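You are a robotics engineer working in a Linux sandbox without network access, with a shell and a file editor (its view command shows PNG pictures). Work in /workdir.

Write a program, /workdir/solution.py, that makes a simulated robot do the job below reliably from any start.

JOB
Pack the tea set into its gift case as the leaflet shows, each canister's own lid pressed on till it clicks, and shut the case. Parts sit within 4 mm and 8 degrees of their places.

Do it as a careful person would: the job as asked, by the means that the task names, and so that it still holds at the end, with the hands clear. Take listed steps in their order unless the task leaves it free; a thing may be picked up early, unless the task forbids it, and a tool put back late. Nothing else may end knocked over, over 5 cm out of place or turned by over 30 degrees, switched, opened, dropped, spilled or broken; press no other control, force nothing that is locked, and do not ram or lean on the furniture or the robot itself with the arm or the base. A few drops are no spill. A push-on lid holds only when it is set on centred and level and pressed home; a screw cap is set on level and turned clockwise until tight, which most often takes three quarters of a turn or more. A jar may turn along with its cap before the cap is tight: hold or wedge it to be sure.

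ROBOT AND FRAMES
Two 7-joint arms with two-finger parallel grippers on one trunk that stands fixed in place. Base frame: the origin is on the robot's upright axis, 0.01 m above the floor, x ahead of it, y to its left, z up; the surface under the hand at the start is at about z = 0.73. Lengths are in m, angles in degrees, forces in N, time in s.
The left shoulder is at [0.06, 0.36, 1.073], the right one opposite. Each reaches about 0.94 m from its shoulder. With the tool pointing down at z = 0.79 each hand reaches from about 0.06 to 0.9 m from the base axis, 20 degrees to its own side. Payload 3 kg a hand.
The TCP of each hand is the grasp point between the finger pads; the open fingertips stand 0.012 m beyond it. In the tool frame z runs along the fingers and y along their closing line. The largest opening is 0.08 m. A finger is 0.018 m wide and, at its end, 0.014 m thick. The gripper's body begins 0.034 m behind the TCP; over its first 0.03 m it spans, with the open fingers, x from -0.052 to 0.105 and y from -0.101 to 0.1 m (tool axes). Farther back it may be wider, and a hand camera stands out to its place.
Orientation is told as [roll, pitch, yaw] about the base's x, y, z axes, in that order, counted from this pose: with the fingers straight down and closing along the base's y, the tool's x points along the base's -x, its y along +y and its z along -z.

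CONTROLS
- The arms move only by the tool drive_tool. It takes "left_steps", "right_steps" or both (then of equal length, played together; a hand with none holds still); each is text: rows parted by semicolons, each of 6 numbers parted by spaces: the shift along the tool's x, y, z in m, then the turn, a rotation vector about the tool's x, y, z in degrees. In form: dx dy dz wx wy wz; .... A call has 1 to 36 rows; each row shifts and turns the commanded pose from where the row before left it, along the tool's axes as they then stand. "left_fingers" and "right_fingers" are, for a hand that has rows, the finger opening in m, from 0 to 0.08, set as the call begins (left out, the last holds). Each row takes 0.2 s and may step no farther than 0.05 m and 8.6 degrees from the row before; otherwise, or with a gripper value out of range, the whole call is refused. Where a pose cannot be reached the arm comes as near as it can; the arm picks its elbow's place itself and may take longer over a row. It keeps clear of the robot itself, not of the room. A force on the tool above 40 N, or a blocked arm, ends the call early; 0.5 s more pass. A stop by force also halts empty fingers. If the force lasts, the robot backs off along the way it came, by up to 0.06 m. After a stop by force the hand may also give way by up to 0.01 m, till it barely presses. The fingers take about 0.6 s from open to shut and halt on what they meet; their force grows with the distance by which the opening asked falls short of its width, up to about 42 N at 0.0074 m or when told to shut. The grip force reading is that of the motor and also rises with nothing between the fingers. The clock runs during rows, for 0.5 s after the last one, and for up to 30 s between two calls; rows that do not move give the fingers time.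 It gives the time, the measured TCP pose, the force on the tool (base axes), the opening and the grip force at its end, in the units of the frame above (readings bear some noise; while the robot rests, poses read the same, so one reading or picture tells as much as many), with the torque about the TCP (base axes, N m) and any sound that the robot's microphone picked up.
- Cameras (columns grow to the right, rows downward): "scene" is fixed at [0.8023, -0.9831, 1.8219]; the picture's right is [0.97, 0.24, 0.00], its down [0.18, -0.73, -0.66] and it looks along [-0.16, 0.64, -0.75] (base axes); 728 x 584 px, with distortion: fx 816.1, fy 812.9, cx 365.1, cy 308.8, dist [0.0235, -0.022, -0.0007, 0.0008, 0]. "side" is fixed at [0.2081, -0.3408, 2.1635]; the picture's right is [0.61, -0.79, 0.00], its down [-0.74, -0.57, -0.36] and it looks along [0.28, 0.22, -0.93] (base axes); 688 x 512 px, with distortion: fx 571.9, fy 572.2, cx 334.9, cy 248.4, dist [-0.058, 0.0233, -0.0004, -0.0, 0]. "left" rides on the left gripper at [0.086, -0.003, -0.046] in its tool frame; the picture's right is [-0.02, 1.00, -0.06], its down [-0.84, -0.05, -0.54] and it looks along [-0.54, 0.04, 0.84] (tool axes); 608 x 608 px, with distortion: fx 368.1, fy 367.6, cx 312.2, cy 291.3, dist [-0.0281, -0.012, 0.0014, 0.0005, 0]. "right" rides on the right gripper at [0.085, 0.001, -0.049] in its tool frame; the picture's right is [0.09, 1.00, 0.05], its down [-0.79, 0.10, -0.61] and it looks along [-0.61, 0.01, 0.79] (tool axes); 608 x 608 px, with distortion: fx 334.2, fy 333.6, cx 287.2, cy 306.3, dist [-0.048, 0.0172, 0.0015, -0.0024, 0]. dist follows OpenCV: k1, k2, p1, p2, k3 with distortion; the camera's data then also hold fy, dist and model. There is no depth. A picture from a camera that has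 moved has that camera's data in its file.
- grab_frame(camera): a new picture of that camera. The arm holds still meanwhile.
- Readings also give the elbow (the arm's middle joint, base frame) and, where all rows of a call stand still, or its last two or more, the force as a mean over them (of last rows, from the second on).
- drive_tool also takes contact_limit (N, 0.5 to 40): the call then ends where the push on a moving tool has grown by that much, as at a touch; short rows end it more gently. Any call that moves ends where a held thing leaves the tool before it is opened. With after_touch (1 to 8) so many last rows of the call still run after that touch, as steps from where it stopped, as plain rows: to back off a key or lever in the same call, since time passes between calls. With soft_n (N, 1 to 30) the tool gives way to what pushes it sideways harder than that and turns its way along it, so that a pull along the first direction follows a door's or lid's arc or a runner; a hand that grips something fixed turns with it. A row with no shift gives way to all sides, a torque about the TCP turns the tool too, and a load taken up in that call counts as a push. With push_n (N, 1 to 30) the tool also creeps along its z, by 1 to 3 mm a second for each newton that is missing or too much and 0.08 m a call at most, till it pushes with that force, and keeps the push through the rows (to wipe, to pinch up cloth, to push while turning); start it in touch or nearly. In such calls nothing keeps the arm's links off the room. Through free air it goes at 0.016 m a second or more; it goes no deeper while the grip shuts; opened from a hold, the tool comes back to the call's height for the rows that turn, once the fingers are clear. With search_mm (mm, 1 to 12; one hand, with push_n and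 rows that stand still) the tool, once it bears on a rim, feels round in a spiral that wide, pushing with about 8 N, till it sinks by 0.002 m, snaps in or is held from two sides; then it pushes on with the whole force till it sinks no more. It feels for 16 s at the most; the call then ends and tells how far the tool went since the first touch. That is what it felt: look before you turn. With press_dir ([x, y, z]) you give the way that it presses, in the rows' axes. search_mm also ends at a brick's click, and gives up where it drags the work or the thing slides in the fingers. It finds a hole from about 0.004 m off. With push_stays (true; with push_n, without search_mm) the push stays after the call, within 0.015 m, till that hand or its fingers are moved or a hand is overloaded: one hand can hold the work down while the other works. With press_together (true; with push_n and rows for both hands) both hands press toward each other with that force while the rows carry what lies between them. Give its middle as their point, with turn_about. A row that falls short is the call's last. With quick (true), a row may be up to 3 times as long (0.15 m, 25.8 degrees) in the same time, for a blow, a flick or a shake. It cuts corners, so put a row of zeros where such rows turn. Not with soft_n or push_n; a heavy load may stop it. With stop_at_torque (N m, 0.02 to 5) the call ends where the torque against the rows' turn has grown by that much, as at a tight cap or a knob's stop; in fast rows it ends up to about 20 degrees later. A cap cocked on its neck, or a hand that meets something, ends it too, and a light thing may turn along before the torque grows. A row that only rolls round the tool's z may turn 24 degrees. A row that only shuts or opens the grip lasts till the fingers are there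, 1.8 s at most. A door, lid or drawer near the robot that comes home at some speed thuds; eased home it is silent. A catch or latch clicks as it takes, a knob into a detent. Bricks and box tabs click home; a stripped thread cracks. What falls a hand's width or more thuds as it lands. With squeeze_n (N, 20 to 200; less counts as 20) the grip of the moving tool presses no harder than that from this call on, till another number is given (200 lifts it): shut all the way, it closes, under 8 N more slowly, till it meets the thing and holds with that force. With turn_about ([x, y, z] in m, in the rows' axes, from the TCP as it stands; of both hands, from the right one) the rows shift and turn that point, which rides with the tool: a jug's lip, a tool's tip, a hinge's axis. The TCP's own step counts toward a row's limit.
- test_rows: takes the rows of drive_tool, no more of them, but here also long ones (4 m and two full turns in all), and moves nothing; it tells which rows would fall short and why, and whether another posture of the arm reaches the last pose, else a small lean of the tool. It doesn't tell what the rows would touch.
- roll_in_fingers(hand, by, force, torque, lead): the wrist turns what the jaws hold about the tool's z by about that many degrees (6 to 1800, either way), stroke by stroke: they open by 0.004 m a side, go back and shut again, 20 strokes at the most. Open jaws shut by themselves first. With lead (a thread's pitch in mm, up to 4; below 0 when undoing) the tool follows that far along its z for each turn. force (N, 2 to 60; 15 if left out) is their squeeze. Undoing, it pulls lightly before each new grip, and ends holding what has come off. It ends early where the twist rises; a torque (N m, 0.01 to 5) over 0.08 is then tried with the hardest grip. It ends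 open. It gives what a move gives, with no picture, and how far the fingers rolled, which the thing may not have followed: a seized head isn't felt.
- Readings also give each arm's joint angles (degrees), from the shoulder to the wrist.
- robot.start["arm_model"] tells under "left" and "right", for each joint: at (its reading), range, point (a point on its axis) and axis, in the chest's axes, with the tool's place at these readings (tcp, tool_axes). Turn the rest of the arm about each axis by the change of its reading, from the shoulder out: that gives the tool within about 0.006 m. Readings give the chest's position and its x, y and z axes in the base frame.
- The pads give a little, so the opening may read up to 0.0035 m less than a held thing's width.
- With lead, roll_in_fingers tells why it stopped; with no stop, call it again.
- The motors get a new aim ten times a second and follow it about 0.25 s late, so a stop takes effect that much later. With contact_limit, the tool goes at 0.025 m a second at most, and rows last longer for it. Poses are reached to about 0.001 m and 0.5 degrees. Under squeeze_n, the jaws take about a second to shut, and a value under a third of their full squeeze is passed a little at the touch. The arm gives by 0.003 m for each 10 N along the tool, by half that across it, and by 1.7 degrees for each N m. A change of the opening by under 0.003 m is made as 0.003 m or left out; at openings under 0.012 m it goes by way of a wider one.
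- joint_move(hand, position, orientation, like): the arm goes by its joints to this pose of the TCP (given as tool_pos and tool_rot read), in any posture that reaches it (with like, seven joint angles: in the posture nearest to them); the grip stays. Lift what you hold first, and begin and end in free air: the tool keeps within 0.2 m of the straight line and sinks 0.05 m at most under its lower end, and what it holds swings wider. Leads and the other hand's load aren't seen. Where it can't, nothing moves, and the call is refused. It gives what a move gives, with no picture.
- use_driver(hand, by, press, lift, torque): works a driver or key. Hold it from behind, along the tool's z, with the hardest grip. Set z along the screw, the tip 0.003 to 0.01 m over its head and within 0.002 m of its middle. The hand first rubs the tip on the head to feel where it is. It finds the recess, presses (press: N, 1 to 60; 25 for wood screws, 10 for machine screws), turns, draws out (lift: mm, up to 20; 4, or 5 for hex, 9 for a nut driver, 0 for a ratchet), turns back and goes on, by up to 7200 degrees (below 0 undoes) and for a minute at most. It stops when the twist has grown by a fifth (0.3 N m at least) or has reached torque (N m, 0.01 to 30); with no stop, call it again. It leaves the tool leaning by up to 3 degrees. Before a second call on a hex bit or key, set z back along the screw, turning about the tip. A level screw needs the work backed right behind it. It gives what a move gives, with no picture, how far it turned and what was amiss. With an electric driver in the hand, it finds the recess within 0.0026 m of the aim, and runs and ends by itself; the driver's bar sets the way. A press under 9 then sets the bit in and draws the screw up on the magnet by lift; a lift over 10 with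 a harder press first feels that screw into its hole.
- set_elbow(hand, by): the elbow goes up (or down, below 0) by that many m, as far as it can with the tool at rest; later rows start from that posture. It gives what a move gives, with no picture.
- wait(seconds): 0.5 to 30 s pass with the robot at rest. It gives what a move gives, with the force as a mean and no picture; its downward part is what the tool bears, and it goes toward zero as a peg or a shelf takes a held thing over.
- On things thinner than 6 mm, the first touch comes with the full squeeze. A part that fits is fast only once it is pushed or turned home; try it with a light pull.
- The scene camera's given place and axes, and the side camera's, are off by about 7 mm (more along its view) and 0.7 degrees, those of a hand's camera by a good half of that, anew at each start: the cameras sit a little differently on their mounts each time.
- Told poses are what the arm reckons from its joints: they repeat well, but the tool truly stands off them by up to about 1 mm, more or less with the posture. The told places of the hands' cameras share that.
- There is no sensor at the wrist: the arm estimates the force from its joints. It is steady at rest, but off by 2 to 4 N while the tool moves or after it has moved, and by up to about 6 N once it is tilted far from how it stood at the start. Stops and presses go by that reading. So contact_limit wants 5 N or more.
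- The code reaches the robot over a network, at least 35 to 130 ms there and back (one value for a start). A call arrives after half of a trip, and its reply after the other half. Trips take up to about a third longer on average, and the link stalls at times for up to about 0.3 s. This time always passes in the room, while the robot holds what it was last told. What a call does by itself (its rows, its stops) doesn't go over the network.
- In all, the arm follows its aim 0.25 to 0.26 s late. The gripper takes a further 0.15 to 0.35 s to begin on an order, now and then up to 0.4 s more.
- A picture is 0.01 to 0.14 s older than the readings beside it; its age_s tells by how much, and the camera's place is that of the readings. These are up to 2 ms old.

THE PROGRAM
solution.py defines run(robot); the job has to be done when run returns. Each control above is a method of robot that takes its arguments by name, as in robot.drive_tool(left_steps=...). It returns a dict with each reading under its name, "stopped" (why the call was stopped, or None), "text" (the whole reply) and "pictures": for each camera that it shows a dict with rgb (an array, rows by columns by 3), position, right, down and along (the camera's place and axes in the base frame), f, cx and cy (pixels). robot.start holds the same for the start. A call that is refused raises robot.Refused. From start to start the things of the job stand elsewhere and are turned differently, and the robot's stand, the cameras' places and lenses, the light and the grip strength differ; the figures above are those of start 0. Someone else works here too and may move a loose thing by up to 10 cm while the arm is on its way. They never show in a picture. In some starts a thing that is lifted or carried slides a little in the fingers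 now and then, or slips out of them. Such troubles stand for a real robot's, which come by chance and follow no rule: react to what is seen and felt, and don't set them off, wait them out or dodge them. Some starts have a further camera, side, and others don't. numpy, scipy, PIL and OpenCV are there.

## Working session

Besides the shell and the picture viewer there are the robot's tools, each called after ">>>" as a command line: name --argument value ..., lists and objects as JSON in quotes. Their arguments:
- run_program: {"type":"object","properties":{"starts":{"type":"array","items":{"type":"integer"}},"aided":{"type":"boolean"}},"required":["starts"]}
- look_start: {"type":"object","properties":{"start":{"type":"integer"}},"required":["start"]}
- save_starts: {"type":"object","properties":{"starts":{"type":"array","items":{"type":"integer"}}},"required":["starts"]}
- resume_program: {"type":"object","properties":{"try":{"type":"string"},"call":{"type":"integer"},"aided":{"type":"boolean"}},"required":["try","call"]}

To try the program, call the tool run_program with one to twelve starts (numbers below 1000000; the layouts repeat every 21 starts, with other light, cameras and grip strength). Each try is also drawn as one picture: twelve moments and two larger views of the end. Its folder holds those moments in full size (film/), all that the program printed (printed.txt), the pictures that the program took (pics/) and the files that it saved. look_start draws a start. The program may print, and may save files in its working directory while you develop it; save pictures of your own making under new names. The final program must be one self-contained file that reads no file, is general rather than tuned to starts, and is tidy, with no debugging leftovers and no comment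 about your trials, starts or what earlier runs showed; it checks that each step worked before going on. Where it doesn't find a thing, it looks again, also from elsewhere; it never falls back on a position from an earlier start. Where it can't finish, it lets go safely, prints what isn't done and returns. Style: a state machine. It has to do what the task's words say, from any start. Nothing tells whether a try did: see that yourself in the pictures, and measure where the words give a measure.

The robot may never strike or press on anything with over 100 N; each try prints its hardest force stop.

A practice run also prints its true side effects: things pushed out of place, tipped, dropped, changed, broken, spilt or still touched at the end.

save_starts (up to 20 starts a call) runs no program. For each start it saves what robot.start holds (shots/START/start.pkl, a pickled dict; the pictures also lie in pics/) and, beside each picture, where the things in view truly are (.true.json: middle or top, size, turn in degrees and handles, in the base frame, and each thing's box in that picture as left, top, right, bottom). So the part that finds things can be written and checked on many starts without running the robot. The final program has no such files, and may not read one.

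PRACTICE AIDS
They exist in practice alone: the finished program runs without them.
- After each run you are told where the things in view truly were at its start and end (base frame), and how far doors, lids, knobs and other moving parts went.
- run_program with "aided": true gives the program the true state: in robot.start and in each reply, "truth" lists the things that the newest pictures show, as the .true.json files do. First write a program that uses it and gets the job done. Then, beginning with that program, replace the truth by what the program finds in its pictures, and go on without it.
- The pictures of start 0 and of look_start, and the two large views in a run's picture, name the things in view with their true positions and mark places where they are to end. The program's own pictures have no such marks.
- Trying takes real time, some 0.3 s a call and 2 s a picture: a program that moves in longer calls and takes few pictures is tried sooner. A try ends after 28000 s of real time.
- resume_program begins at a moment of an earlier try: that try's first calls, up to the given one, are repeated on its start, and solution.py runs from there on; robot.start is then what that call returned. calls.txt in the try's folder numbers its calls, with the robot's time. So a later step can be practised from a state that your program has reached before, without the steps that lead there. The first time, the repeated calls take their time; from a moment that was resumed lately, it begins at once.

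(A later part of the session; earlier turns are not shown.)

```bash
cd /workdir && cat snap.py rep.py calls.py t3.py ed.py build.py dev/log.py dev/rec.py; sed -n 1,80p ld.py; ls runs | tail -30
```

```text
from ld import *
import functools
@functools.lru_cache(4)
def data(d): return load(d),pickle.load(open(f'/workdir/runs/{d}/snap.pkl','rb'))
def snap(d,n):
    log,S=data(d); s=S[n]; m=Mount.__new__(Mount); m.told,m.correction,m.table_colour=s['told'],s['corr'],s['tc']
    v=View(pic(log[n][2]['pictures'][s['hand']]),m,s['opening']); v.truth=log[n][2].get('truth'); v.opening=s['opening']
    case=Case([0,0,0],0); case.state=s['case']; case.lid_angle=s['lid']
    def P(t):
        p=Part(t[0],t[2],case.mm); p.colour=t[1]; p.packed=t[3]; return p
    ld=s['load'] and P(s['load'])
    return v,Scene([],case,None,[P(t) for t in s['parts']]),ld and ld.moved(v.tool@ld.frame)
def sheet(ims,w,name='p'):
    ims=list(ims)
    while len(ims)%w: ims.append(ims[0]*0)
    for f in glob.glob('/workdir/view/*'): os.remove(f)
    cv2.imwrite(f'/workdir/view/{name}.png',np.vstack([np.hstack(ims[i:i+w]) for i in range(0,len(ims),w)]))
def room_from(r):
    room=Room.__new__(Room); vars(room).update(r)
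    filled=room.heights[...,None]>Room.LEVELS+0.001
    room.field=(ndimage.distance_transform_edt(~filled,(Room.STEP,Room.STEP,Room.LEVELS[1]))-Room.STEP/2).astype(np.float32)
    return room
def full(d,n):
    "scene with hands, as at the look of call n"
    import sc
    log,S=data(d); v,s,p=snap(d,n)
    link=Link(sc.FakeRobot(log[0][2])); s.hands=[Hand(link,h) for h in('left','right')]
    link.readings=[r for _,_,r in log[:n] if isinstance(r,dict) and 'time' in r][-1]
    s.room=room_from(S[n]['room']) if 'room' in S[n] else sc.scene_of(int(d.split('start')[1])).room
    for h in s.hands:
        h.aim=h.tool
        if h.name==S[n]['hand']:
            s.hand=h; h.load=p and p.moved(S[n]['load'][2])
    s.seats=leaflet_seats()
    for st in s.seats: st.part=next((q for q in s.parts if q.packed and q.kind==st.kind and length(q.foot-st.ideal(s.case).foot)<.01),None)
    s.view=v
    return s
def near(s,x,y): return min(s.parts,key=lambda p:length(p.foot[:2]-(x,y)))
def st(a): return a and '%s yaw %.0f lean %.0f cost %.1f'%(a.hand.name,heading(a.poses[0][:,1])-90,np.degrees(np.arcsin(a.poses[0][2,0])),a.cost)
def sviews(s):
    V,M,log=views(s.dir)
    for h in s.hands: vars(M[h.name]).update(vars(h.mount))
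    V=list(V.values())
    for v in V: v.adjust(v.mount.correction)
    return V
import sys,glob,re,numpy as np
for d in sorted(glob.glob(f'/workdir/runs/{sys.argv[1]}*'),key=lambda d:(d.split('_')[0],int(re.findall(r'start(\d+)',d)[0]))):
    L=open(d+'/out.txt').read().split('\n'); out=[]; pick=''; ls=-9; snaps=0
    for l in L:
        w=l.split()
        if len(w)<2: continue
        v=lambda:np.array(re.findall(r'\[(.*?)\]',l)[0].split(),float); l=re.sub(' +',' ',l)
        if w[1]=='PICK': pick=' <'+re.sub(r'\[.*\] ','',l.split('PICK ')[1])+'>'; continue
        if w[1] in('==','fit','case','calib','grip','INSERT','SETDOWN','pressed','lid','down'): continue
        if w[1]=='depth' and abs(v()[2])<(2.6 if re.search('(red|black|blue) lid',pick) else 2.6): continue
        if w[1]=='sits' and np.linalg.norm(v()*(1,1,.6))<2.2 and float(w[-1])<(9 if 'cup' in l else 3.5) and float(w[-4])>.45: continue
        if w[1]=='sight':
            B=[np.array(b.split(),float) for b in re.findall(r'\[(.*?)\]',l)]
            if np.abs(B[0]).max()<2.5 and (len(B)<2 or np.abs(B[1][:2]).max()<2.2 or np.abs(B[1]).max()>30): continue
        if 'None heard: snap' in l: snaps+=1; continue
        if w[1]=='~SLID':
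            n=int(w[0]); same=n-ls<5 and np.abs(v()-lv).max()<2; ls=n; lv=v()
            if same: continue
        out.append(l[:260].replace('; the commanded pose is now the measured one','').replace(' heard: None','')+(pick if w[1] in('depth','sits','TROUBLE') else ''))
    print('---',d.split('/')[-1],'snaps',snaps,[l for l in L if '==' in l][-1]); print('\n'.join(out))
import sys
from ld import *
log=load(sys.argv[1]); key=sys.argv[4] if len(sys.argv)>4 else '@'
for n in range(int(sys.argv[2]),min(len(log),int(sys.argv[3])+1)):
    name,kw,r=log[n]
    if not isinstance(r,dict): print(n,name,r); continue
    h=kw.get('hand') or kw.get('camera') or ('left' if 'left_steps' in kw else 'right')
    T=[(t['centre'],t['yaw'],t['tilt']) for t in r.get('truth',[]) if key in t['name']]
    o={k:v for k,v in kw.items() if k in('contact_limit','push_n','search_mm','squeeze_n',h+'_fingers','soft_n')}
    print(n,name[:5],h[0],*[r[h+k] for k in('_tool_pos','_tool_rot','_ft_force','_opening') if h+k in r],'t',r.get('time'),*[f'{k[:7]}={v:.3g}' for k,v in o.items()],'STOP' if r.get('stopped') else '',r.get('heard') or '',*T)
from snap import *
import time,sys
np.set_printoptions(precision=1)
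def tru(v,p):
    T=[t for t in v.truth if 'case' not in t['name']]; t=min(T,key=lambda t:length(t['centre']-p.middle)); return t['name'],(t['centre']-p.middle)*1e3,t['tilt']
def test(run,ns,kinds,drop=None,spot=None,top=2):
    V=[snap(run,n)[0] for n in ns]; s=snap(run,ns[-1])[1]
    if drop: s=s.without(*drop(s))
    t=time.time(); B=Background(V,s)
    spots=[np.array([*spot,s.case.table+.02])] if spot is not None else B.gaps()[:3]
    if spot is None: print('gaps',[to_local(s.case.frame,x)/s.case.mm for x in spots],round(time.time()-t,1))
    for k in kinds:
        t=time.time(); P=find_fallen(k,V,s,spots,s.case.well_floors() if spot is None else []); P=sorted([(B.evidence(p),i,p) for i,p in enumerate(P)],reverse=True)
        shown=[]
        for e,_,p in P:
            if len(shown)<top and all(length(p.middle-q.middle)>.004 or abs(p.frame[:3,2]@q.frame[:3,2])<.95 or abs(p.tilt-q.tilt)>20 for q in shown):
                shown.append(p); print('  ',k,'ev %.0f sc %.2f tilt %.0f'%(e,outline_scores(p,V,s.hides)[0],p.tilt),*tru(V[-1],p),'%.0fs'%(time.time()-t))
if __name__=='__main__':
    #test('018_start15',(434,437,440,442),['cup','lid','canister','strainer'],spot=(.686,-.422))
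    R=(342,344,346,348)
    pk=lambda s,k:[p for p in s.parts if p.kind==k and p.packed]
    test('018_start13',R,['cup'],lambda s:[pk(s,'cup')[2]])
    test('018_start13',R,['cup','lid','strainer','clay lid'],top=1)
    test('018_start13',R,['strainer'],lambda s:pk(s,'strainer'))
    test('018_start13',R,['clay lid'],lambda s:pk(s,'clay lid'))
    for run in ('018_start14','018_start15'):
        log,S=data(run); rev=[int(l.split()[0]) for l in open(f'runs/{run}/out.txt') if ' sits ' in l]
        for n in sorted(set(rev)):
            R=[m for m in S if n-9<m<=n and S[m]['fr']=='look_at']; print(run,R)
            test(run,R,['cup','lid','canister','clay lid'],top=1)
def sub(f,a,b):
    f='/workdir/'+f; s=open(f).read(); assert s.count(a)==1,(f,a,s.count(a)); open(f,'w').write(s.replace(a,b))
import sys,glob
parts=[open(f).read().strip('\n') for f in sorted(glob.glob('/workdir/src/*.py'))]
open('/workdir/core.py','w').write('\n\n\n'.join(parts)+'\n')
if sys.argv[1:]!=['core']:
    parts+=[open(f'/workdir/dev/{a}.py').read() for a in sys.argv[1:]]
    open('/workdir/solution.py','w').write('\n\n\n'.join(parts).rstrip('\n')+'\n')
import sys as _sys, time as _t
np.set_printoptions(precision=1,suppress=True,linewidth=200)
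_F=open('out.txt','w'); _W=[None]
def note(*a):
    w=_W[0]; n=getattr(w.link.robot,'n',0) if w else 0
    print(n,*[round(float(x),2) if isinstance(x,(float,np.floating)) else x for x in a],file=_F,flush=True)
def _wrap(cls,name,before=None,after=None):
    f=getattr(cls,name) if cls else globals()[name]
    def g(*a,**k):
        c=before(*a,**k) if before else None
        r=f(*a,**k)
        if after: after(r,c,_sys._getframe(1).f_code.co_name,*a,**k)
        return r
    g.__name__=name
    setattr(cls,name,g) if cls else globals().__setitem__(name,g)
_wrap(Surveyor,'__init__',after=lambda r,c,fr,s,*a:_W.__setitem__(0,s))
for _n,_f in list(vars(Packer).items()):
    if callable(_f) and _f.__code__.co_argcount==1 and _n not in('run','loaded_hand','choose'):
        _wrap(Packer,_n,before=lambda s,_n=_n:note('==',_n,'t=%.0f cpu=%.0f'%(s.link.readings['time'],_t.process_time())))
def _st(st): return '%s lean %.0f cost %.1f'%(st.hand.name,np.degrees(np.arcsin(st.poses[0][2,0])),st.cost)
_wrap(Handler,'pick',before=lambda s,p,st:note('PICK',p,p.foot*1e3,_st(st)))
_wrap(Handler,'insert',before=lambda s,st,*a:note('INSERT',_st(st)))
_wrap(Handler,'set_down',before=lambda s,st,*a:note('SETDOWN',st.poses[0][:3,3]*1e3,_st(st)))
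_wrap(Handler,'sight',after=lambda r,c,fr,s,p,v:note(' sight',p,outline_scores(r,[v],s.scene.without(p).hides)[0],(r.middle-p.middle)*1e3,*(_tr(r) or ())[1:]))
def _fo(r,c,fr,p,views,hid,free,axes=np.eye(3),*a,**k):
    if fr not in('standing_candidates','turn_teapot','fit_freely','still_shows','<listcomp>','<genexpr>') and not fr.startswith('_'): note(' fit',fr,p,r,(p.at(UP*p.shape.height*.7)-to_world(c,UP*p.shape.height*.7*p.mm))@axes*1e3,np.degrees(rotvec(p.frame[:3,:3]@c[:3,:3].T))@axes)
_wrap(None,'fit_outline',before=lambda p,*a,**k:p.frame,after=_fo)
_wrap(None,'refit_case',after=lambda r,c,fr,case,*a:note(' case',None if r is None else (r-case.frame)[:3,3]*1e3,None if r is None else gap(r,case.frame)[1]))
_wrap(None,'calibrate',before=lambda case,*a:case.state.copy(),after=lambda r,c,fr,case,views,*a:note(' calib',len(views),r,case.state*1e3,(case.state-c)*1e3,[h.mount.correction*1e3 for h in _W[0].hands]))
def _call(r,c,fr,s,control,**k):
    R=s.readings
    if (r and 'as much as was asked' not in r) or R.get('heard'): note(' !',control,'stopped:',r,'heard:',R.get('heard'))
    for h in _W[0].hands if _W[0] else []:
        if h.load and R.get('truth'):
            p=h.load.moved(h.tool@h.load.frame); m=p.at(UP*p.shape.height/2)
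            T=[t for t in R['truth'] if {'canister':'tea canister','lid':'canister lid'}.get(p.kind,p.kind) in t['name'] and (p.colour or '') in t['name']]
            if T:
                t=min(T,key=lambda t:length(t['centre']-m)); d=(t['centre']-m)@h.tool[:3,:3]*1e3
                if length(d)>3.5 or abs(t['tilt']-p.tilt)>6.5: note(' ~SLID',control,p,d,'tilt',t['tilt'],'vs',p.tilt)
    if 'search_mm' in k: note('searched',R['text'].split(']]')[-1].strip())
    if 'squeeze_n' in k: note(' grip',[R[h+'_opening']*1e3 for h in('left','right') if h+'_steps' in k][0])
_wrap(Link,'call',after=_call)
_wrap(Surveyor,'find_parts',after=lambda r,c,fr,s,views:note('STOCK',len(s.scene.parts),'views',len(views),[(t['name'],t['centre'],t['tilt']) for t in s.link.readings.get('truth',[]) if t['tilt']>5 or t['centre'][2]<.7]))
def _tr(p):
    T=[t for t in _W[0].link.readings.get('truth') or [] if {'canister':'tea canister','lid':'canister lid'}.get(p.kind,p.kind) in t['name']]
    t=min(T,key=lambda t:length(t['centre']-p.middle),default=None)
    return t and (t['name'],(t['centre']-p.middle)*1e3,t['tilt'])
_wrap(Handler,'lower',after=lambda r,c,fr,s,h,*a:note('depth' if fr=='insert' else ' down',np.array([0,0,r*1e3]),h._reading('ft_force')))
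def _ff(r,c,fr,p,views,*a):
    if fr=='sits_right': note('sits',(p.crown-c)*1e3,p,len(views),r,'yaw',wrap(heading(p.frame[:,0])-_W[0].scene.case.yaw),p.tilt)
_wrap(None,'fit_freely',before=lambda p,*a:p.crown,after=_ff)
_wrap(Surveyor,'identify',before=lambda s,v,pl:lacking(s.scene.parts),after=lambda r,c,fr,s,views,place:note('FALLEN',c,len(views),place*1e3,*([r,r.middle*1e3,'tilt',r.tilt,'ev',Background(views,s.scene.without(r)).evidence(r),*(_tr(r) or ())] if r else [None])))
def _cp(r,c,fr,s,views):
    for p in s.scene.parts:
        t=_tr(p)
        if t and length(t[1])<10 and (p.colour or '') not in t[0]: note('WRONGCOLOUR',p,*t)
_wrap(Packer,'colour_parts',after=_cp)
_wrap(None,'measure_lid',after=lambda r,c,fr,*a:note(' lid' if fr!='check_lid' else 'LID',r))
_wrap(None,'plan_case_move',after=lambda r,c,fr,sc,*a:r and note('MOVE',(r[0][-1]-sc.case.frame)[:2,3]*1e3,gap(r[0][-1],sc.case.frame)[1],len(r[1])))
_wrap(Packer,'recover',before=lambda s:isinstance(s.last_trouble,Trouble) or note('EXC',''.join(__import__('traceback').format_exception(s.last_trouble))[-700:]))
_ti=Trouble.__init__
Trouble.__init__=lambda s,*a:(note('TROUBLE',*a),_ti(s,*a))[1]
SNAP={}
def _snap(r,c,fr,h):
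    w=_W[0]; s=w.scene; P=lambda p:p and (p.kind,p.colour,p.frame.copy(),p.packed)
    if s: SNAP[w.link.robot.n]=dict(fr=fr,hand=h.name,told=h.mount.told,corr=h.mount.correction.copy(),tc=h.mount.table_colour,case=s.case.state.copy(),lid=s.case.lid_angle,parts=[P(p) for p in s.parts],load=P(h.load),opening=h.opening,room={k:vars(s.room)[k] for k in('table','frame','half','heights')})
_wrap(Hand,'look',after=_snap)
import pickle as _pk, time as _time, traceback as _tb
class Rec:
    "records every call for offline replay"
    def __init__(s,robot):
        s._r=robot; s.start=robot.start; s.Refused=robot.Refused; s.log=[('start',{},s._slim(robot.start))]; s.n=0
    def _slim(s,r):
        r=dict(r); r['pictures']={k:dict(p,rgb=cv2.imencode('.png',np.asarray(p['rgb']),[cv2.IMWRITE_PNG_COMPRESSION,1])[1] if False else None) for k,p in r.get('pictures',{}).items()}; return r
    def __getattr__(s,name):
        def f(**kw):
            s.n+=1
            try: r=getattr(s._r,name)(**kw)
            except s.Refused as e:
                s.log.append((name,kw,str(e))); raise
            s.log.append((name,kw,s._slim(r))); return r
        return f
    def save(s): _pk.dump(s.log,open('log.pkl','wb')); _pk.dump(globals().get('SNAP'),open('snap.pkl','wb'))
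_run=run
def run(robot):
    r=Rec(robot)
    try: _run(r)
    except Exception: note('CRASH',_tb.format_exc()[-600:])
    finally: r.save()
import glob,pickle,cv2,numpy as np,os
from core import *
from mont import mont
import tr
np.set_printoptions(precision=4,suppress=True,linewidth=170)
def load(d):
    d='/workdir/runs/'+d; log=pickle.load(open(d+'/log.pkl','rb'))
    fs=sorted([f for f in glob.glob(d+'/pics/*.png') if not os.path.basename(f).startswith('000_')],key=lambda f:int(os.path.basename(f).split('_')[0]))
    k=0
    for name,kw,r in log[1:]:
        if name=='grab_frame':
            if k<len(fs): r['pictures'][kw['camera']]['file']=fs[k]
            k+=1
    return log
def pic(p): return dict(p,rgb=cv2.imread(p['file'])[...,::-1])
def views(d,only=None):
    log=load(d); out={}; M={}; last=log[0][2]
    for n,(name,kw,r) in enumerate(log):
        if name=='grab_frame':
            c=kw['camera']
            if c not in('left','right'): continue
            p=r['pictures'][c]
            if c not in M:
                a=last[c+'_tool_rot']; M[c]=Mount(p,tool_pose(last[c+'_tool_pos'],*a[::-1])); M[c].name=c
            elif only is None or n in only: out[n]=View(pic(p),M[c],last[c+'_opening'])
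        elif isinstance(r,dict) and 'time' in r: last=r
    return out,M,log
def show(a,g=0.7): return np.ascontiguousarray((255*(np.clip(a[...,::-1],0,255)/255.)**g).astype(np.uint8))
def plane(v,o,ex,ey,xr,yr,res=0.25,grid=10,g=0.6):
    import geo0
    class W: warp=staticmethod(lambda X: cv2.remap(v.rgb.astype(np.uint8),v.project(X).astype(np.float32),None,cv2.INTER_CUBIC))
    return geo0.plane(W,o,ex,ey,xr,yr,res,grid,g)
def setup8(s):
    d=f'008_start{s}'; V,M,log=views(d)
    cl={int(l.split()[1]):(' '.join(l.split()[2:-1]),int(l.split()[-1])) for l in open(f'runs/{d}/out.txt') if l.startswith('closeup')}
    cal=[v for n,v in V.items() if n not in cl]
    f=f'runs/{d}/cal.pkl'
    if not os.path.exists(f):
        import time; t=time.time()
        case=find_case(cal[:12],TABLE_GUESS+0.026); case.lid_angle=102
        a=calibrate(case,cal); case.lid_angle,sc=measure_lid(case,cal,np.arange(85,120,.25))
        print(s,len(cal),a,case.state,case.yaw,case.table,case.lid_angle,sc,[m.correction*1e3 for m in M.values()],time.time()-t,log[0][2]['truth'][0])
        pickle.dump((case.state,case.lid_angle,{k:m.correction for k,m in M.items()}),open(f,'wb'))
    st,la,C=pickle.load(open(f,'rb')); case=Case([0,0,0],0); case.state=st; case.lid_angle=la
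    for k in M: M[k].correction=C[k]
    for v in V.values(): v.adjust(v.mount.correction)
    return case,V,cal,cl,log[0][2]['truth']
def overlay(p,v,hid,size=290,g=0.55,text=None):
    pts,_,w,_=p.edges(v,hid); al=v.project(p.at(p.shape.outline(p.local(v.eye))[0]))
    c=(al.min(0)+al.max(0))/2; k=size/(np.ptp(al,axis=0).max()*1.25)
    A=np.array([[-k,0,size/2+k*c[0]],[0,-k,size/2+k*c[1]]])
    im=cv2.warpAffine(show(v.rgb,g),A,(size,size),flags=cv2.INTER_CUBIC)
    for u,ww in zip(v.project(pts)@A[:,:2].T+A[:,2],w): cv2.circle(im,tuple(np.round(u*8).astype(int).tolist()),5,(0,255,255) if ww>.65 else (255,0,255),-1,cv2.LINE_AA,3)
    if text: cv2.putText(im,text,(3,14),0,.45,(255,255,255),1)
    return im
KIND={'teapot':'teapot','clay lid':'clay lid','beaker':'beaker','strainer':'strainer','cup':'cup','tea canister':'canister','canister lid':'lid'}
def true_parts(T,case):
    return [Part([v for k,v in KIND.items() if k in t['name']][0],pose([*t['centre'][:2],case.table],turn('z',t['yaw'])),case.mm) for t in T if 'case' not in t['name']]
def hider(case,parts,me):
    def f(eye,pts):
        h=case.hides(eye,pts)
        for p in parts:
            if p is not me: h|=p.hides(eye,pts)
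        return h
    return f
016_start4
017_start10
017_start11
017_start12
017_start5
017_start6
017_start7
017_start8
017_start9
018_start13
018_start14
018_start15
019_start0
019_start16
019_start17
019_start18
019_start19
020_start43
020_start44
020_start45
020_start46
020_start47
020_start48
021_start43
022_start49
022_start50
022_start51
022_start52
022_start53
022_start54
```

```bash
cd /workdir && mkdir -p bak/c7 && cp -r src dev bak/c7/ && cat src/20_case.py src/65_scene.py src/60_hand.py
```

```text
# ---------------------------------------------------------------- the case
# Its frame lies in the middle of the insert's top face, with y toward the hinge.

WELLS = np.array([  # x, y, radius
    (-79, 64, 35.1), (37, 66, 27.9),
    (-109, -12, 22.85), (-39, -12, 22.85), (31, -12, 22.85),
    (-109, -78, 22.8), (-39, -78, 22.8), (31, -78, 22.8),
    (109, 72, 22.65), (109, 0, 22.65), (109, -72, 22.65)])
WELL_DEPTH = 18
CASE_BOX = np.array([(-150, -115, -28), (150, 115, 4)], float)
HINGE = np.array([0, 115, 4])
# Boxes of the lid, from the hinge, as they lie when it is shut.
LID_BOX = np.array([(-151.5, -230, 0), (151.5, 0, 50.7)])
LID_TAB = np.array([(-27, -249, 16), (27, -230, 26)], float)
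LID_BOARDS = np.array([[(-150, -230, 47), (150, 0, 53)],
                       [(-150, -230, 0), (150, -224, 53)], [(-150, -6, 0), (150, 0, 53)],
                       [(-150, -230, 0), (-144, 0, 53)], [(144, -230, 0), (150, 0, 53)], LID_TAB], float)
LID_WINDOW = np.array([[(-140, -220, 0), (140, -10, 1)], [(-133, -213, 50), (133, -17, 51)]], float)
WORK_AREA = np.array([(0.15, -0.75), (1.15, 0.95)])


class Case:
    def __init__(self, position, yaw, scale=1.0):
        self.state = np.array([*position, np.radians(yaw), scale], float)
        self.lid_angle = None

    @property
    def frame(self):
        return pose(self.state[:3], spin(UP * self.state[3]))

    @property
    def yaw(self):
        return np.degrees(self.state[3])

    @property
    def mm(self):
        """A nominal millimetre of this set, in metres."""
        return self.state[4] * MM

    @property
    def table(self):
        return self.state[2] + CASE_BOX[0, 2] * self.mm

    def at(self, points):
        return to_world(self.frame, np.asarray(points, float) * self.mm)

    def lid_frame(self, angle=None):
        return self.frame @ pose(HINGE * self.mm, turn("x", -(self.lid_angle if angle is None else angle)))

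    def base_distance(self, points):
        return box_distance(to_local(self.frame, points), *CASE_BOX * self.mm)

    def under(self, points):
        """Whether the case lies under each point."""
        return (np.abs(to_local(self.frame, points)[..., :2]) < CASE_BOX[1, :2] * self.mm).all(axis=-1)

    def distance(self, points):
        """Distance to the lid and to the walls round the insert."""
        local = to_local(self.lid_frame(), points) / self.mm
        to_lid = box_distance(local, LID_BOARDS.min(axis=(0, 1)), LID_BOARDS.max(axis=(0, 1)))
        near = to_lid < 90
        to_lid[near] = np.min([box_distance(local[near], *board) for board in LID_BOARDS], axis=0)
        local = to_local(self.frame, points) / self.mm
        across = np.stack([box_distance(local[..., :2], *CASE_BOX[:, :2]), local[..., 2]], axis=-1)
        return np.minimum(to_lid, box_distance(across, (-5, CASE_BOX[0, 2]), (0, CASE_BOX[1, 2]))) * self.mm

    def moved(self, frame):
        other = Case(frame[:3, 3], heading(frame[:, 0]), self.state[4])
        other.lid_angle = self.lid_angle
        return other

    def _behind(self, frame, box, eye, points):
        start = to_local(frame, eye)
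        run = to_local(frame, points) - start
        run = np.where(np.abs(run) < 1e-9, 1e-9, run)
        a, b = (box[0] * self.mm - start) / run, (box[1] * self.mm - start) / run
        enter, leave = np.minimum(a, b).max(axis=-1), np.maximum(a, b).min(axis=-1)
        return (enter < leave) & (enter < 1) & (leave > 0)

    def behind_lid(self, eye, points):
        if self.lid_angle is None:
            return np.zeros(points.shape[:-1], bool)
        frame = self.lid_frame()
        mouth, pane = (self._behind(frame, box, eye, points) for box in LID_WINDOW)
        return self._behind(frame, LID_BOX + [[-2], [2]], eye, points) & ~(mouth & pane)

    def hides(self, eye, points):
        base = CASE_BOX - [(0, 0, 0), (0, 0, 3)]
        return self.behind_lid(eye, points) | self._behind(self.frame, base, eye, points)

    def well_floors(self):
        return self.at(WELLS * (1, 1, 0) - UP * WELL_DEPTH)

    def well_rims(self):
        """Points on the upper edges of the wells, and the directions along them."""
        ring = circle(36)
        local = np.pad(WELLS[:, None, :2], ((0, 0), (0, 0), (0, 1))) + ring * WELLS[:, 2, None, None]
        along = np.tile(np.cross(UP, ring), (len(WELLS), 1)) @ self.frame[:3, :3].T
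        return self.at(local.reshape(-1, 3)), along

    def match_wells(self, view, reach, hidden=None):
        """The well edges that a view shows: which rim points, at which pixels, with which normals."""
        points, along = self.well_rims()
        pixels, normals = view.normals(points, along)
        expected = view.shows(pixels) & ~self.behind_lid(view.eye, points)
        if hidden is not None:
            expected &= ~hidden(view.eye, points)
        offset, strength = peaks(*slopes(view.yellowness(), pixels, normals, reach))
        found = expected & (strength > 3)
        return found, (pixels + normals * offset[:, None])[found], normals[found], int(expected.sum())

    def well_misses(self, views, matches):
        """By how many pixels the wells' edges miss their matches."""
        points = self.well_rims()[0]
        return np.concatenate([((view.project(points[found]) - pixels) * normals).sum(axis=1)
                               for view, (found, pixels, normals, _) in zip(views, matches)])


def insert_pattern(yaw, scale, step):
    """What the insert looks like from above: +1 on the foam, -1 in the wells and around it."""
    reach = 0.225
    local = flat_grid((-reach, -reach), (reach + step / 2,) * 2, step, 0.0) @ turn("z", yaw) / (scale * MM)
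    outside = np.maximum(np.abs(local[..., 0]) - 145, np.abs(local[..., 1]) - 110)
    in_well = (length(local[..., None, :2] - WELLS[:, :2]) < WELLS[:, 2]).any(axis=-1)
    foam, border = (outside < 0) & ~in_well, (outside >= 0) & (outside < 15)
    return (foam / foam.sum() - 0.7 * in_well / in_well.sum() - 0.3 * border / border.sum()).astype(np.float32)


def find_case(views, height, scales=(0.96, 1.02, 1.08)):
    """The rough place of the case, from the pattern of its yellow insert; None if it isn't seen."""
    step = 0.005
    grid = flat_grid(WORK_AREA[0] - 0.1, WORK_AREA[1] + 0.1, step, height)
    total, count = np.zeros(grid.shape[:2], np.float32), np.zeros(grid.shape[:2], np.float32)
    for view in views:
        pixels = view.project(grid)
        red, green, blue = np.moveaxis(sample(view.rgb, pixels), -1, 0)
        yellow = np.clip((np.minimum(red, green) - blue) / (green + 25) * 5 - 0.7, 0, 1) * (red > 0.9 * green)
        weight = view.shows(pixels) / length(grid - view.eye) ** 4
        total += yellow * weight
        count += weight
    picture = total / np.maximum(count, 1e-6)
    best, found = 0.15, None
    for yaw, scale in itertools.product(range(-180, 180, 3), scales):
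        pattern = insert_pattern(yaw, scale, step)
        _, score, _, (col, row) = cv2.minMaxLoc(cv2.matchTemplate(picture, pattern, cv2.TM_CCORR))
        if score > best:
            best, found = score, Case(grid[row + len(pattern) // 2, col + len(pattern) // 2], yaw, scale)
    return found


def calibrate(case, views, hidden=None):
    """Fit the case and the camera mounts to the views; returns the share of well edges that agree."""
    mounts = list(dict.fromkeys(view.mount for view in views))
    first = 6 + 6 * len(mounts)
    spread = np.concatenate([[0.05, 0.05, 0.02, 1.0, 0.1, 1.0],
                             np.tile([0.003] * 3 + [0.006] * 3, len(mounts)),
                             np.tile([0.0004] * 3 + [0.0008] * 3, len(views))])
    centre = np.zeros(len(spread))
    centre[:5] = case.state
    centre[6:first] = np.concatenate([mount.correction for mount in mounts])
    x = np.zeros(len(spread))

    def apply(x):
        values = centre + x * spread
        case.state = values[:5]
        for mount, correction in zip(mounts, values[6:first].reshape(-1, 6)):
            mount.correction = correction
        for view, wobble in zip(views, values[first:].reshape(-1, 6)):
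            view.adjust(view.mount.correction + wobble)
        return values[5]

    def misses(x, matches):
        edge_bias = apply(x)
        return case.well_misses(views, matches) + edge_bias

    for reach in (12, 8, 4, 2, 2):
        apply(x)
        matches = [case.match_wells(view, reach, hidden) for view in views]
        x = least_squares(lambda x: np.concatenate([softened(misses(x, matches), 0.15 * reach) / 0.7, x]),
                          x, method="lm", max_nfev=8 * len(x)).x
    agreeing = (np.abs(misses(x, matches)) < 0.7).sum()
    return agreeing / max(1, sum(match[3] for match in matches))


def refit_case(case, views, hidden):
    """The case's frame as the views show it; None if the wells are not near where they were."""
    spread = np.array([0.003, 0.003, 0.0006, 0.015, 0])
    trial = copy.copy(case)

    def misses(x):
        trial.state = case.state + x * spread
        return trial.well_misses(views, matches) + x[4]

    x = np.zeros(5)
    for reach in (12, 5, 2.5):
        matches = [trial.match_wells(view, reach, hidden) for view in views]
        expected = sum(match[3] for match in matches)
        if expected < 30:
            return case.frame
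        x = least_squares(lambda x: np.concatenate([softened(misses(x), 0.25 * reach) / 1.2, x]), x, method="lm").x
        agreeing = (np.abs(misses(x)) < 1.2).sum()
    return trial.frame if agreeing > 0.4 * expected else None


def measure_lid(case, views, angles):
    """The angle at which the lid's edges match the views best."""
    ends = corners(*LID_BOX)
    lines = [(a, b) for a, b in itertools.combinations(ends, 2) if (a != b).sum() == 1 and min(a[1], b[1]) < 0]
    local = np.vstack([np.linspace(a, b, int(length(b - a) / 8))[1:-1] for a, b in lines])
    along = np.vstack([np.tile(unit(b - a), (int(length(b - a) / 8) - 2, 1)) for a, b in lines])
    scores = []
    for angle in angles:
        frame = case.lid_frame(angle)
        points = to_world(frame, local * case.mm)
        total, count = 0.0, 30
        for view in views:
            eye = to_local(frame, view.eye) / case.mm
            facing = (((local == LID_BOX[0]) & (eye < LID_BOX[0])) | ((local == LID_BOX[1]) & (eye > LID_BOX[1])))
            pixels, normals = view.normals(points, along @ frame[:3, :3].T)
            seen = view.shows(pixels) & facing.any(axis=1)
            if seen.any():
                slope = length(slopes(view.rgb, pixels[seen], normals[seen], 1.0)[1]).mean(axis=1)
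                total += (slope / (slope + 6)).sum()
                count += seen.sum()
        scores.append(total / count)
    return float(angles[int(np.argmax(scores))])
# ---------------------------------------------------------------- free space

JOINT_LEVERS = np.array([0.7, 0.7, 0.45, 0.5, 0.2, 0.22, 0.11])


class Scene:
    """All that is known of the work place."""

    def __init__(self, hands, case, room, parts=()):
        self.hands, self.case, self.room, self.parts = hands, case, room, list(parts)

    def but(self, **changes):
        other = copy.copy(self)
        vars(other).update(changes)
        return other

    def without(self, *parts):
        return self.but(parts=[part for part in self.parts if part not in parts])

    def with_case_at(self, frame):
        """The scene as it would be with the case, and all in it, moved."""
        motion = frame @ np.linalg.inv(self.case.frame)
        return self.but(case=self.case.moved(frame),
                        parts=[part.moved(motion @ part.frame) if part.packed else part for part in self.parts])

    def move_case(self, frame):
        motion = frame @ np.linalg.inv(self.case.frame)
        self.case = self.case.moved(frame)
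        for part in self.parts:
            if part.packed:
                part.frame = motion @ part.frame

    def parts_hide(self, eye, points):
        return np.any([nothing_hides(eye, points), *(part.hides(eye, points) for part in self.parts)], axis=0)

    def hides(self, eye, points):
        return self.case.hides(eye, points) | self.parts_hide(eye, points)

    def crowds(self, part, allowed):
        """Whether the part would reach into the table, the foam or another part by more than is allowed."""
        core = part.at([(0, 0, height) for height in np.linspace(0.3, 0.7, 3) * part.shape.height])
        room = np.min([self.case.base_distance(core + 0.01 * UP), *(other.distance(core) for other in self.parts)], axis=0)
        return (part.lowest < self.case.table - allowed or room.max() < -allowed
                or any(length(part.middle - other.middle) < 0.019 for other in self.parts))

    def settle(self, part):
        """Put the part exactly upright if it stands on the table or in a well, and on the table if it lies there."""
        floor = self.case.well_floors()[0, 2] if self.case.under(part.foot) else self.case.table
        standing = part.moved(pose([*part.crown[:2], floor], turn("z", heading(part.frame[:, 0]))))
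        if part.tilt < 12 and -0.006 < (part.crown - standing.crown)[2] < 0.003:
            part.frame = standing.frame
        elif abs(part.lowest - self.case.table) < 0.004:
            part.frame = shifted(part.frame, UP * (self.case.table - part.lowest))

    def ground(self, points):
        """The height of the table or the insert under each point."""
        return np.where(self.case.under(points), self.case.state[2], self.case.table)

    def distance(self, points):
        nearest = np.minimum(self.case.distance(points), self.room.distance(points))
        for part in self.parts:
            near = length(points - part.foot) < 0.16
            if near.any():
                nearest[near] = np.minimum(nearest[near], part.distance(points[near]))
        return nearest

    def clearance(self, hand, joints, opening, targets=None, load=None):
        """The narrowest gap round the arm in each posture.

        With a list of targets the fingers may touch these and the ground; with no opening they are left out.
        """
        tools, links = hand.arm.forward(joints)
        (body, body_radii), (fingers, finger_radii) = gripper_spheres(opening, hand.mount)
        arm, arm_radii = hand.arm.spheres(links)
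        held = np.vstack(list(load.solids(0))) if load else np.zeros((0, 3))
        centres = np.hstack([arm, carried(tools, np.vstack([body, held, fingers]))])
        radii = np.concatenate([arm_radii + 0.01, body_radii + 0.001, np.full(len(held), 0.004), finger_radii])
        nearest = self.distance(centres)
        strict = np.s_[:] if targets is None else np.s_[:, :-len(fingers)]
        nearest[strict] = np.minimum(nearest[strict], centres[strict][..., 2] - self.ground(centres[strict]))
        for target in targets or ():
            nearest[strict] = np.minimum(nearest[strict], target.distance(centres[strict]) + 0.002)
            nearest = np.minimum(nearest, target.distance(centres, body=False))
        balls, ball_radii = next(other.rest_spheres for other in self.hands if other is not hand)
        across = np.abs(centres[..., 1] + hand.arm.shoulder[1]) < 0.3
        nearest[across] = np.minimum(nearest[across], (cdist(centres[across], balls) - ball_radii).min(axis=1))
        return (nearest - radii).min(axis=1)


def find_route(scene, hand, start, goal):
    """Postures through which straight joint moves lead from start to goal; None if there are none."""
    arm = hand.arm

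    def span(a, b):
        return length((a - b) * JOINT_LEVERS)

    def gaps(joints):
        return scene.clearance(hand, joints.reshape(-1, 7), hand.opening, load=hand.load).reshape(joints.shape[:-1])

    def free(a, b, margin, count=None):
        count = count or int(span(a, b).max() / 0.012) + 3
        way = np.linspace(a, b, count + 1)
        needed = np.minimum(margin, np.minimum(start_gap + 0.2 * span(way, start), goal_gap + 0.2 * span(way, goal)))
        return (gaps(way) > needed - 0.003).all(axis=0)

    def stations(joints, margin):
        tool = arm.forward(joints[None])[0][0]
        inward = unit((arm.shoulder - tool[:3, 3]) * (1, 1, 0))
        asides = [np.zeros(3), 0.2 * inward, *(0.08 * circle(6) @ turn("z", -heading(inward)))]
        poses = [shifted(tool, aside + UP * rise) for rise in (0, 0.05, 0.11, 0.19, 0.28, 0.36) for aside in asides
                 if tool[2, 3] + rise < scene.case.table + 0.55 or rise == 0]
        postures, reached = arm.solve(np.array(poses[1:]), joints)
        postures = postures[reached]
        if len(postures):
            postures = postures[free(np.broadcast_to(joints, postures.shape), postures, margin)]
        return np.vstack([joints, postures])

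    start_gap, goal_gap = gaps(np.array([start, goal]))
    for margin in (0.025, 0.008):
        if free(start[None], goal[None], margin)[0]:
            return [goal]
        pairs = np.array(list(itertools.product(stations(start, margin), stations(goal, margin))))
        legs = np.array([span(start, pairs[:, 0]), span(pairs[:, 0], pairs[:, 1]), span(pairs[:, 1], goal)])
        pairs = pairs[np.argsort((legs + 0.08 * (legs > 0)).sum(axis=0))]
        for first in range(0, len(pairs), 40):
            batch = pairs[first:first + 40]
            for a, b in batch[free(batch[:, 0], batch[:, 1], margin, 7)]:
                if free(a[None], b[None], margin)[0]:
                    return [via for via in (a, b) if span(via, start) > 0 and span(via, goal) > 0] + [goal]
    return None


def viewpoint(scene, hand, target, distances, yaw, pitch=0):
    """A free tool pose and posture with a clear sight of the target, as near to the yaw and pitch as can be."""
    choices = sorted(itertools.product(range(len(distances)), range(-180, 180, 15), (-15, 0, 15, 30, 45)),
                     key=lambda choice: 40 * choice[0] + abs(choice[1]) + 1.5 * abs(choice[2] - pitch))
    poses = np.array([hand.mount.aimed(target, distances[k], yaw + off, lean) for k, off, lean in choices])
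    postures, reached = hand.arm.natural(poses)
    poses, postures = poses[reached], postures[reached]
    around = target + 0.03 * circle(6)
    if len(poses):
        clear = scene.clearance(hand, postures, 0.08) > 0.025
        for tool, joints in zip(poses[clear], postures[clear]):
            if not scene.case.behind_lid(to_world(tool, hand.mount.told[:3, 3]), around).any():
                return tool, joints
    return None
class Trouble(Exception):
    """A step did not go as it should."""


class Link:
    """The robot, and its latest readings."""

    def __init__(self, robot):
        self.robot = robot
        self.readings = robot.start
        self.sounds = ""

    def call(self, control, **arguments):
        self.readings = getattr(self.robot, control)(**arguments)
        self.sounds += str(self.readings.get("heard") or "")
        return self.readings["stopped"]


class Hand:
    """One arm with its gripper and camera."""

    def __init__(self, link, name):
        self.link, self.name = link, name
        start = link.readings
        chest = pose(start["chest position"], np.array(start["chest axes"]).T)
        self.arm = Arm(start["arm_model"][name], chest)
        self.side = np.sign(self.arm.shoulder[1])
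        self.rest_pose = tool_pose((0.33, self.arm.shoulder[1], 1.2))
        self.rest_joints = self.arm.natural(self.rest_pose[None])[0][0]
        centres, radii = self.arm.spheres(self.arm.forward(self.rest_joints[None])[1])
        self.rest_spheres = (np.vstack([centres[0], self.arm.shoulder, to_world(self.rest_pose, -0.07 * UP)]),
                             np.concatenate([radii, [0.12, 0.12]]) + 0.02)
        self.mount = Mount(self._picture(), self.tool)
        self.aim = self.tool  # the commanded pose
        self.load = None  # what the fingers hold, as a part in the tool's frame
        self.load_width = 0.0

    def _reading(self, key):
        return np.array(self.link.readings[f"{self.name}_{key}"], float)

    def _picture(self):
        return self.link.robot.grab_frame(camera=self.name)["pictures"][self.name]

    @property
    def tool(self):
        roll, pitch, yaw = self._reading("tool_rot")
        return tool_pose(self._reading("tool_pos"), yaw, pitch, roll)

    @property
    def joints(self):
        return np.radians(self._reading("joint angles"))

    @property
    def opening(self):
        return float(self._reading("opening"))

    def feel_load(self):
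        """Raise Trouble if the fingers don't hold what they should."""
        if self.load and (abs(self.opening + 0.0015 - self.load_width) > 0.006 or self._reading("grasp_force") < 5):
            lost, self.load = self.load, None
            raise Trouble(f"the {lost} is not in the fingers")

    def look(self):
        return View(self._picture(), self.mount, self.opening)

    def follow(self, waypoints, step=0.025, fingers=None, rest=0, **options):
        """Drive through the poses and rest for so many rows; returns why it was stopped, or None."""
        poses = [self.aim]
        for waypoint in waypoints:
            poses += between(poses[-1], waypoint, step, min(8.0, 400 * step))
        poses += poses[-1:] * rest
        if fingers is not None:
            options[f"{self.name}_fingers"] = float(np.clip(fingers, 0, 0.08))
        moves = [np.linalg.inv(a) @ b for a, b in zip(poses, poses[1:])]
        rows = [" ".join(f"{v:.6f}" for v in (*move[:3, 3], *np.degrees(rotvec(move[:3, :3])))) for move in moves]
        for first in range(0, len(rows), 36):
            options[f"{self.name}_steps"] = "; ".join(rows[first:first + 36])
            stopped = self.link.call("drive_tool", **options)
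            if stopped:
                break
        tool, self.aim = self.tool, poses[-1]
        if stopped:
            way = [each for a, b in zip(poses, poses[1:]) for each in between(a, b, step / 10, 1.0)]
            self.aim = min(way, key=lambda each: np.dot(gap(each, tool), (1, MM)))
        if "push_n" in options or np.dot(gap(self.aim, tool), (1, MM)) > 0.006:
            self.aim = tool
        self.feel_load()
        return stopped

    def swing(self, target, joints):
        """Go to a pose by the joints, in the posture given; returns why it was stopped, or None.

        A wide swing is made in halves, since the robot would choose a way of its own for it.
        """
        halfway = (self.joints + joints) / 2
        middle = self.arm.forward(halfway[None])[0][0]
        straight = (self.tool + target) / 2
        if length((middle - straight)[:3, 3]) > 0.045 or middle[2, :3] @ unit(straight[2, :3]) < 0.97:
            stopped = self.swing(middle, halfway)
            if stopped:
                return stopped
        roll_pitch_yaw = Rotation.from_matrix(target[:3, :3] @ TOOL_DOWN).as_euler("xyz", degrees=True)
        try:
            stopped = self.link.call("joint_move", hand=self.name, position=target[:3, 3].tolist(),
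                                     orientation=roll_pitch_yaw.tolist(), like=np.degrees(joints).tolist())
            self.aim = self.tool if stopped else target
        except self.link.robot.Refused:
            way = self.arm.forward(np.linspace(self.joints, joints, 12)[1:-1])[0]
            stopped = self.follow([*way, target])
        self.feel_load()
        return stopped or ("out of reach" if gap(self.tool, target)[0] > 0.005 else None)
```

```bash
cd /workdir && awk '$1>=485 && $1<=575' runs/022_start53/out.txt | cut -c1-170; python3 calls.py 022_start53 500 530 'tea canister' | cut -c1-260 | grep grab
```

```text
492  case [-0.6  0.2  0.7] 0.02
492 sits [-0.7 -0.9 -0.5] strainer 4 0.83 yaw 0.0 0.22
492 sits [ 0.  -0.5 -0.8] clay lid 4 0.6 yaw -0.0 0.37
492 sits [-0.1 -0.2  0.7] white cup 4 0.69 yaw 0.04 1.98
492 sits [ 0.2  0.1 -1.5] white cup 4 0.74 yaw -0.44 7.95
492 sits [-0.1  0.9 -2.2] white cup 4 0.74 yaw -0.12 5.98
492 sits [-0.1 -0.4 -0.6] green cup 4 0.82 yaw -0.01 2.21
492 sits [-0.5 -0.5  0. ] green cup 4 0.82 yaw -0.07 4.26
492 sits [ 0.5 -0.2 -0. ] green cup 4 0.74 yaw 0.03 3.54
492 sits [ 0.6 -0.9 -0.6] red canister 4 0.76 yaw -0.01 1.13
492 sits [ 0.7 -0.8 -0.7] black canister 4 0.8 yaw -0.01 1.07
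492 sits [ 0.6 -0.3 -0.1] blue canister 4 0.82 yaw -0.0 1.97
492 == fetch t=880 cpu=101
492 PICK red lid [772.7 -39.9 747.7] left lean -12 cost 3.3
494  fit sight red lid 0.75 [-0.9  0.9 -0.3] [0. 0. 0.]
494  fit sight red lid 0.74 [-0.  -0.1 -0.2] [0. 0. 0.]
494  sight red lid 0.68 [-0.9  0.9 -0.3] [ 1.2  0.  -0.2] 0
496  fit sight red lid 0.66 [ 0.5 -0.2 -0.3] [0. 0. 0.]
496  fit sight red lid 0.66 [ 0.5 -0.2 -0.3] [0. 0. 0.]
496  sight red lid 0.53 [ 0.5 -0.2 -0.3] [0.7 0.2 0.1] 0
498  grip 43.3
499 == pack t=891 cpu=101
499 INSERT left lean -12 cost 2.0
502  fit sight_load red lid 0.67 [-0.  -0.4 -0.4] [ 0.4 -0.1 -0. ]
502  fit line_up red canister 0.65 [-0.   1.9 -0.1] [0. 0. 0.]
504  fit sight_load red lid 0.62 [-0.1 -0.3 -0.4] [ 0.3 -0.2 -0. ]
504  fit line_up red canister 0.61 [ 0.2  0.6 -0.2] [0. 0. 0.]
505 depth [0.  0.  1.7] [ 2.2 -0.2  1.5]
510  ! drive_tool stopped: None heard: snap
512 == fetch t=912 cpu=101
512 PICK black lid [799.8  80.6 747.8] left lean 0 cost 2.7
515  fit sight black lid 0.81 [-0.5  0.2 -0.3] [0. 0. 0.]
515  fit sight black lid 0.8 [ 0.4  0.2 -0.2] [0. 0. 0.]
515  sight black lid 0.64 [-0.5  0.2 -0.3] [ 0.7  1.2 -0.2] 0
517  fit sight black lid 0.57 [-0.4  0.5 -0.3] [0. 0. 0.]
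517  fit sight black lid 0.56 [ 0.5 -0.5 -0.3] [0. 0. 0.]
517  sight black lid 0.44 [-0.4  0.5 -0.3] [1.1 0.7 0.1] 0
519  grip 43.5
520 == pack t=925 cpu=102
520 INSERT left lean 0 cost 1.6
522  fit sight_load black lid 0.72 [ 0.1  0.1 -0.1] [ 0.   1.4 -0. ]
522  fit line_up black canister 0.27 [-0.5  0.  -0. ] [0. 0. 0.]
524  fit sight_load black lid 0.69 [0.4 0.1 0.4] [0.3 0.3 0. ]
524  fit line_up black canister 0.19 [-0.1  0.2  0. ] [0. 0. 0.]
524 TROUBLE the black canister is not where it was
524 == recover t=930 cpu=102
525 == set_aside t=931 cpu=102
525 SETDOWN [614.9  90.  764.7] left lean -0 cost 3.3
528  down [0.  0.  0.4] [1.5 0.2 4.2]
531  fit sight black lid 0.76 [-0.   0.1 -0.2] [0. 0. 0.]
531  fit sight black lid 0.76 [-0.   0.1 -0.2] [0. 0. 0.]
531  sight black lid 0.66 [-0.   0.1 -0.2] [ 1.  -0.1 -0.4] 0
531 == look_again t=942 cpu=102
557  case [0.1 5.1 0.2] 0.82
567 FALLEN ['lid'] 4 [614.   90.  764.6] lid [615.4  89.8 757.7] tilt 0.0 ev 125.57 black canister lid [ 0.6  0.2 -0.7] 0
567 == plan_room t=1000 cpu=110
567 == review t=1000 cpu=110
502 grab_ l t None   ([0.654, 0.481, 0.788], -100.0, 0) ([0.683, 0.414, 0.788], -32.0, 0) ([0.711, 0.347, 0.788], 11.0, 0)
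504 grab_ l t None   ([0.654, 0.482, 0.788], -100.0, 0) ([0.683, 0.414, 0.788], -32.0, 0) ([0.711, 0.347, 0.788], 11.0, 0)
515 grab_ l t None   ([0.653, 0.487, 0.788], -98.0, 0) ([0.682, 0.421, 0.788], -31.0, 0) ([0.711, 0.352, 0.788], 11.0, 0)
517 grab_ l t None   ([0.653, 0.487, 0.788], -98.0, 0) ([0.682, 0.421, 0.788], -31.0, 0) ([0.711, 0.352, 0.788], 11.0, 0)
522 grab_ l t None   ([0.653, 0.487, 0.788], -98.0, 0) ([0.682, 0.421, 0.788], -31.0, 0) ([0.711, 0.352, 0.788], 11.0, 0)
524 grab_ l t None   ([0.653, 0.487, 0.788], -98.0, 0) ([0.682, 0.421, 0.788], -31.0, 0) ([0.711, 0.352, 0.788], 11.0, 0)
```

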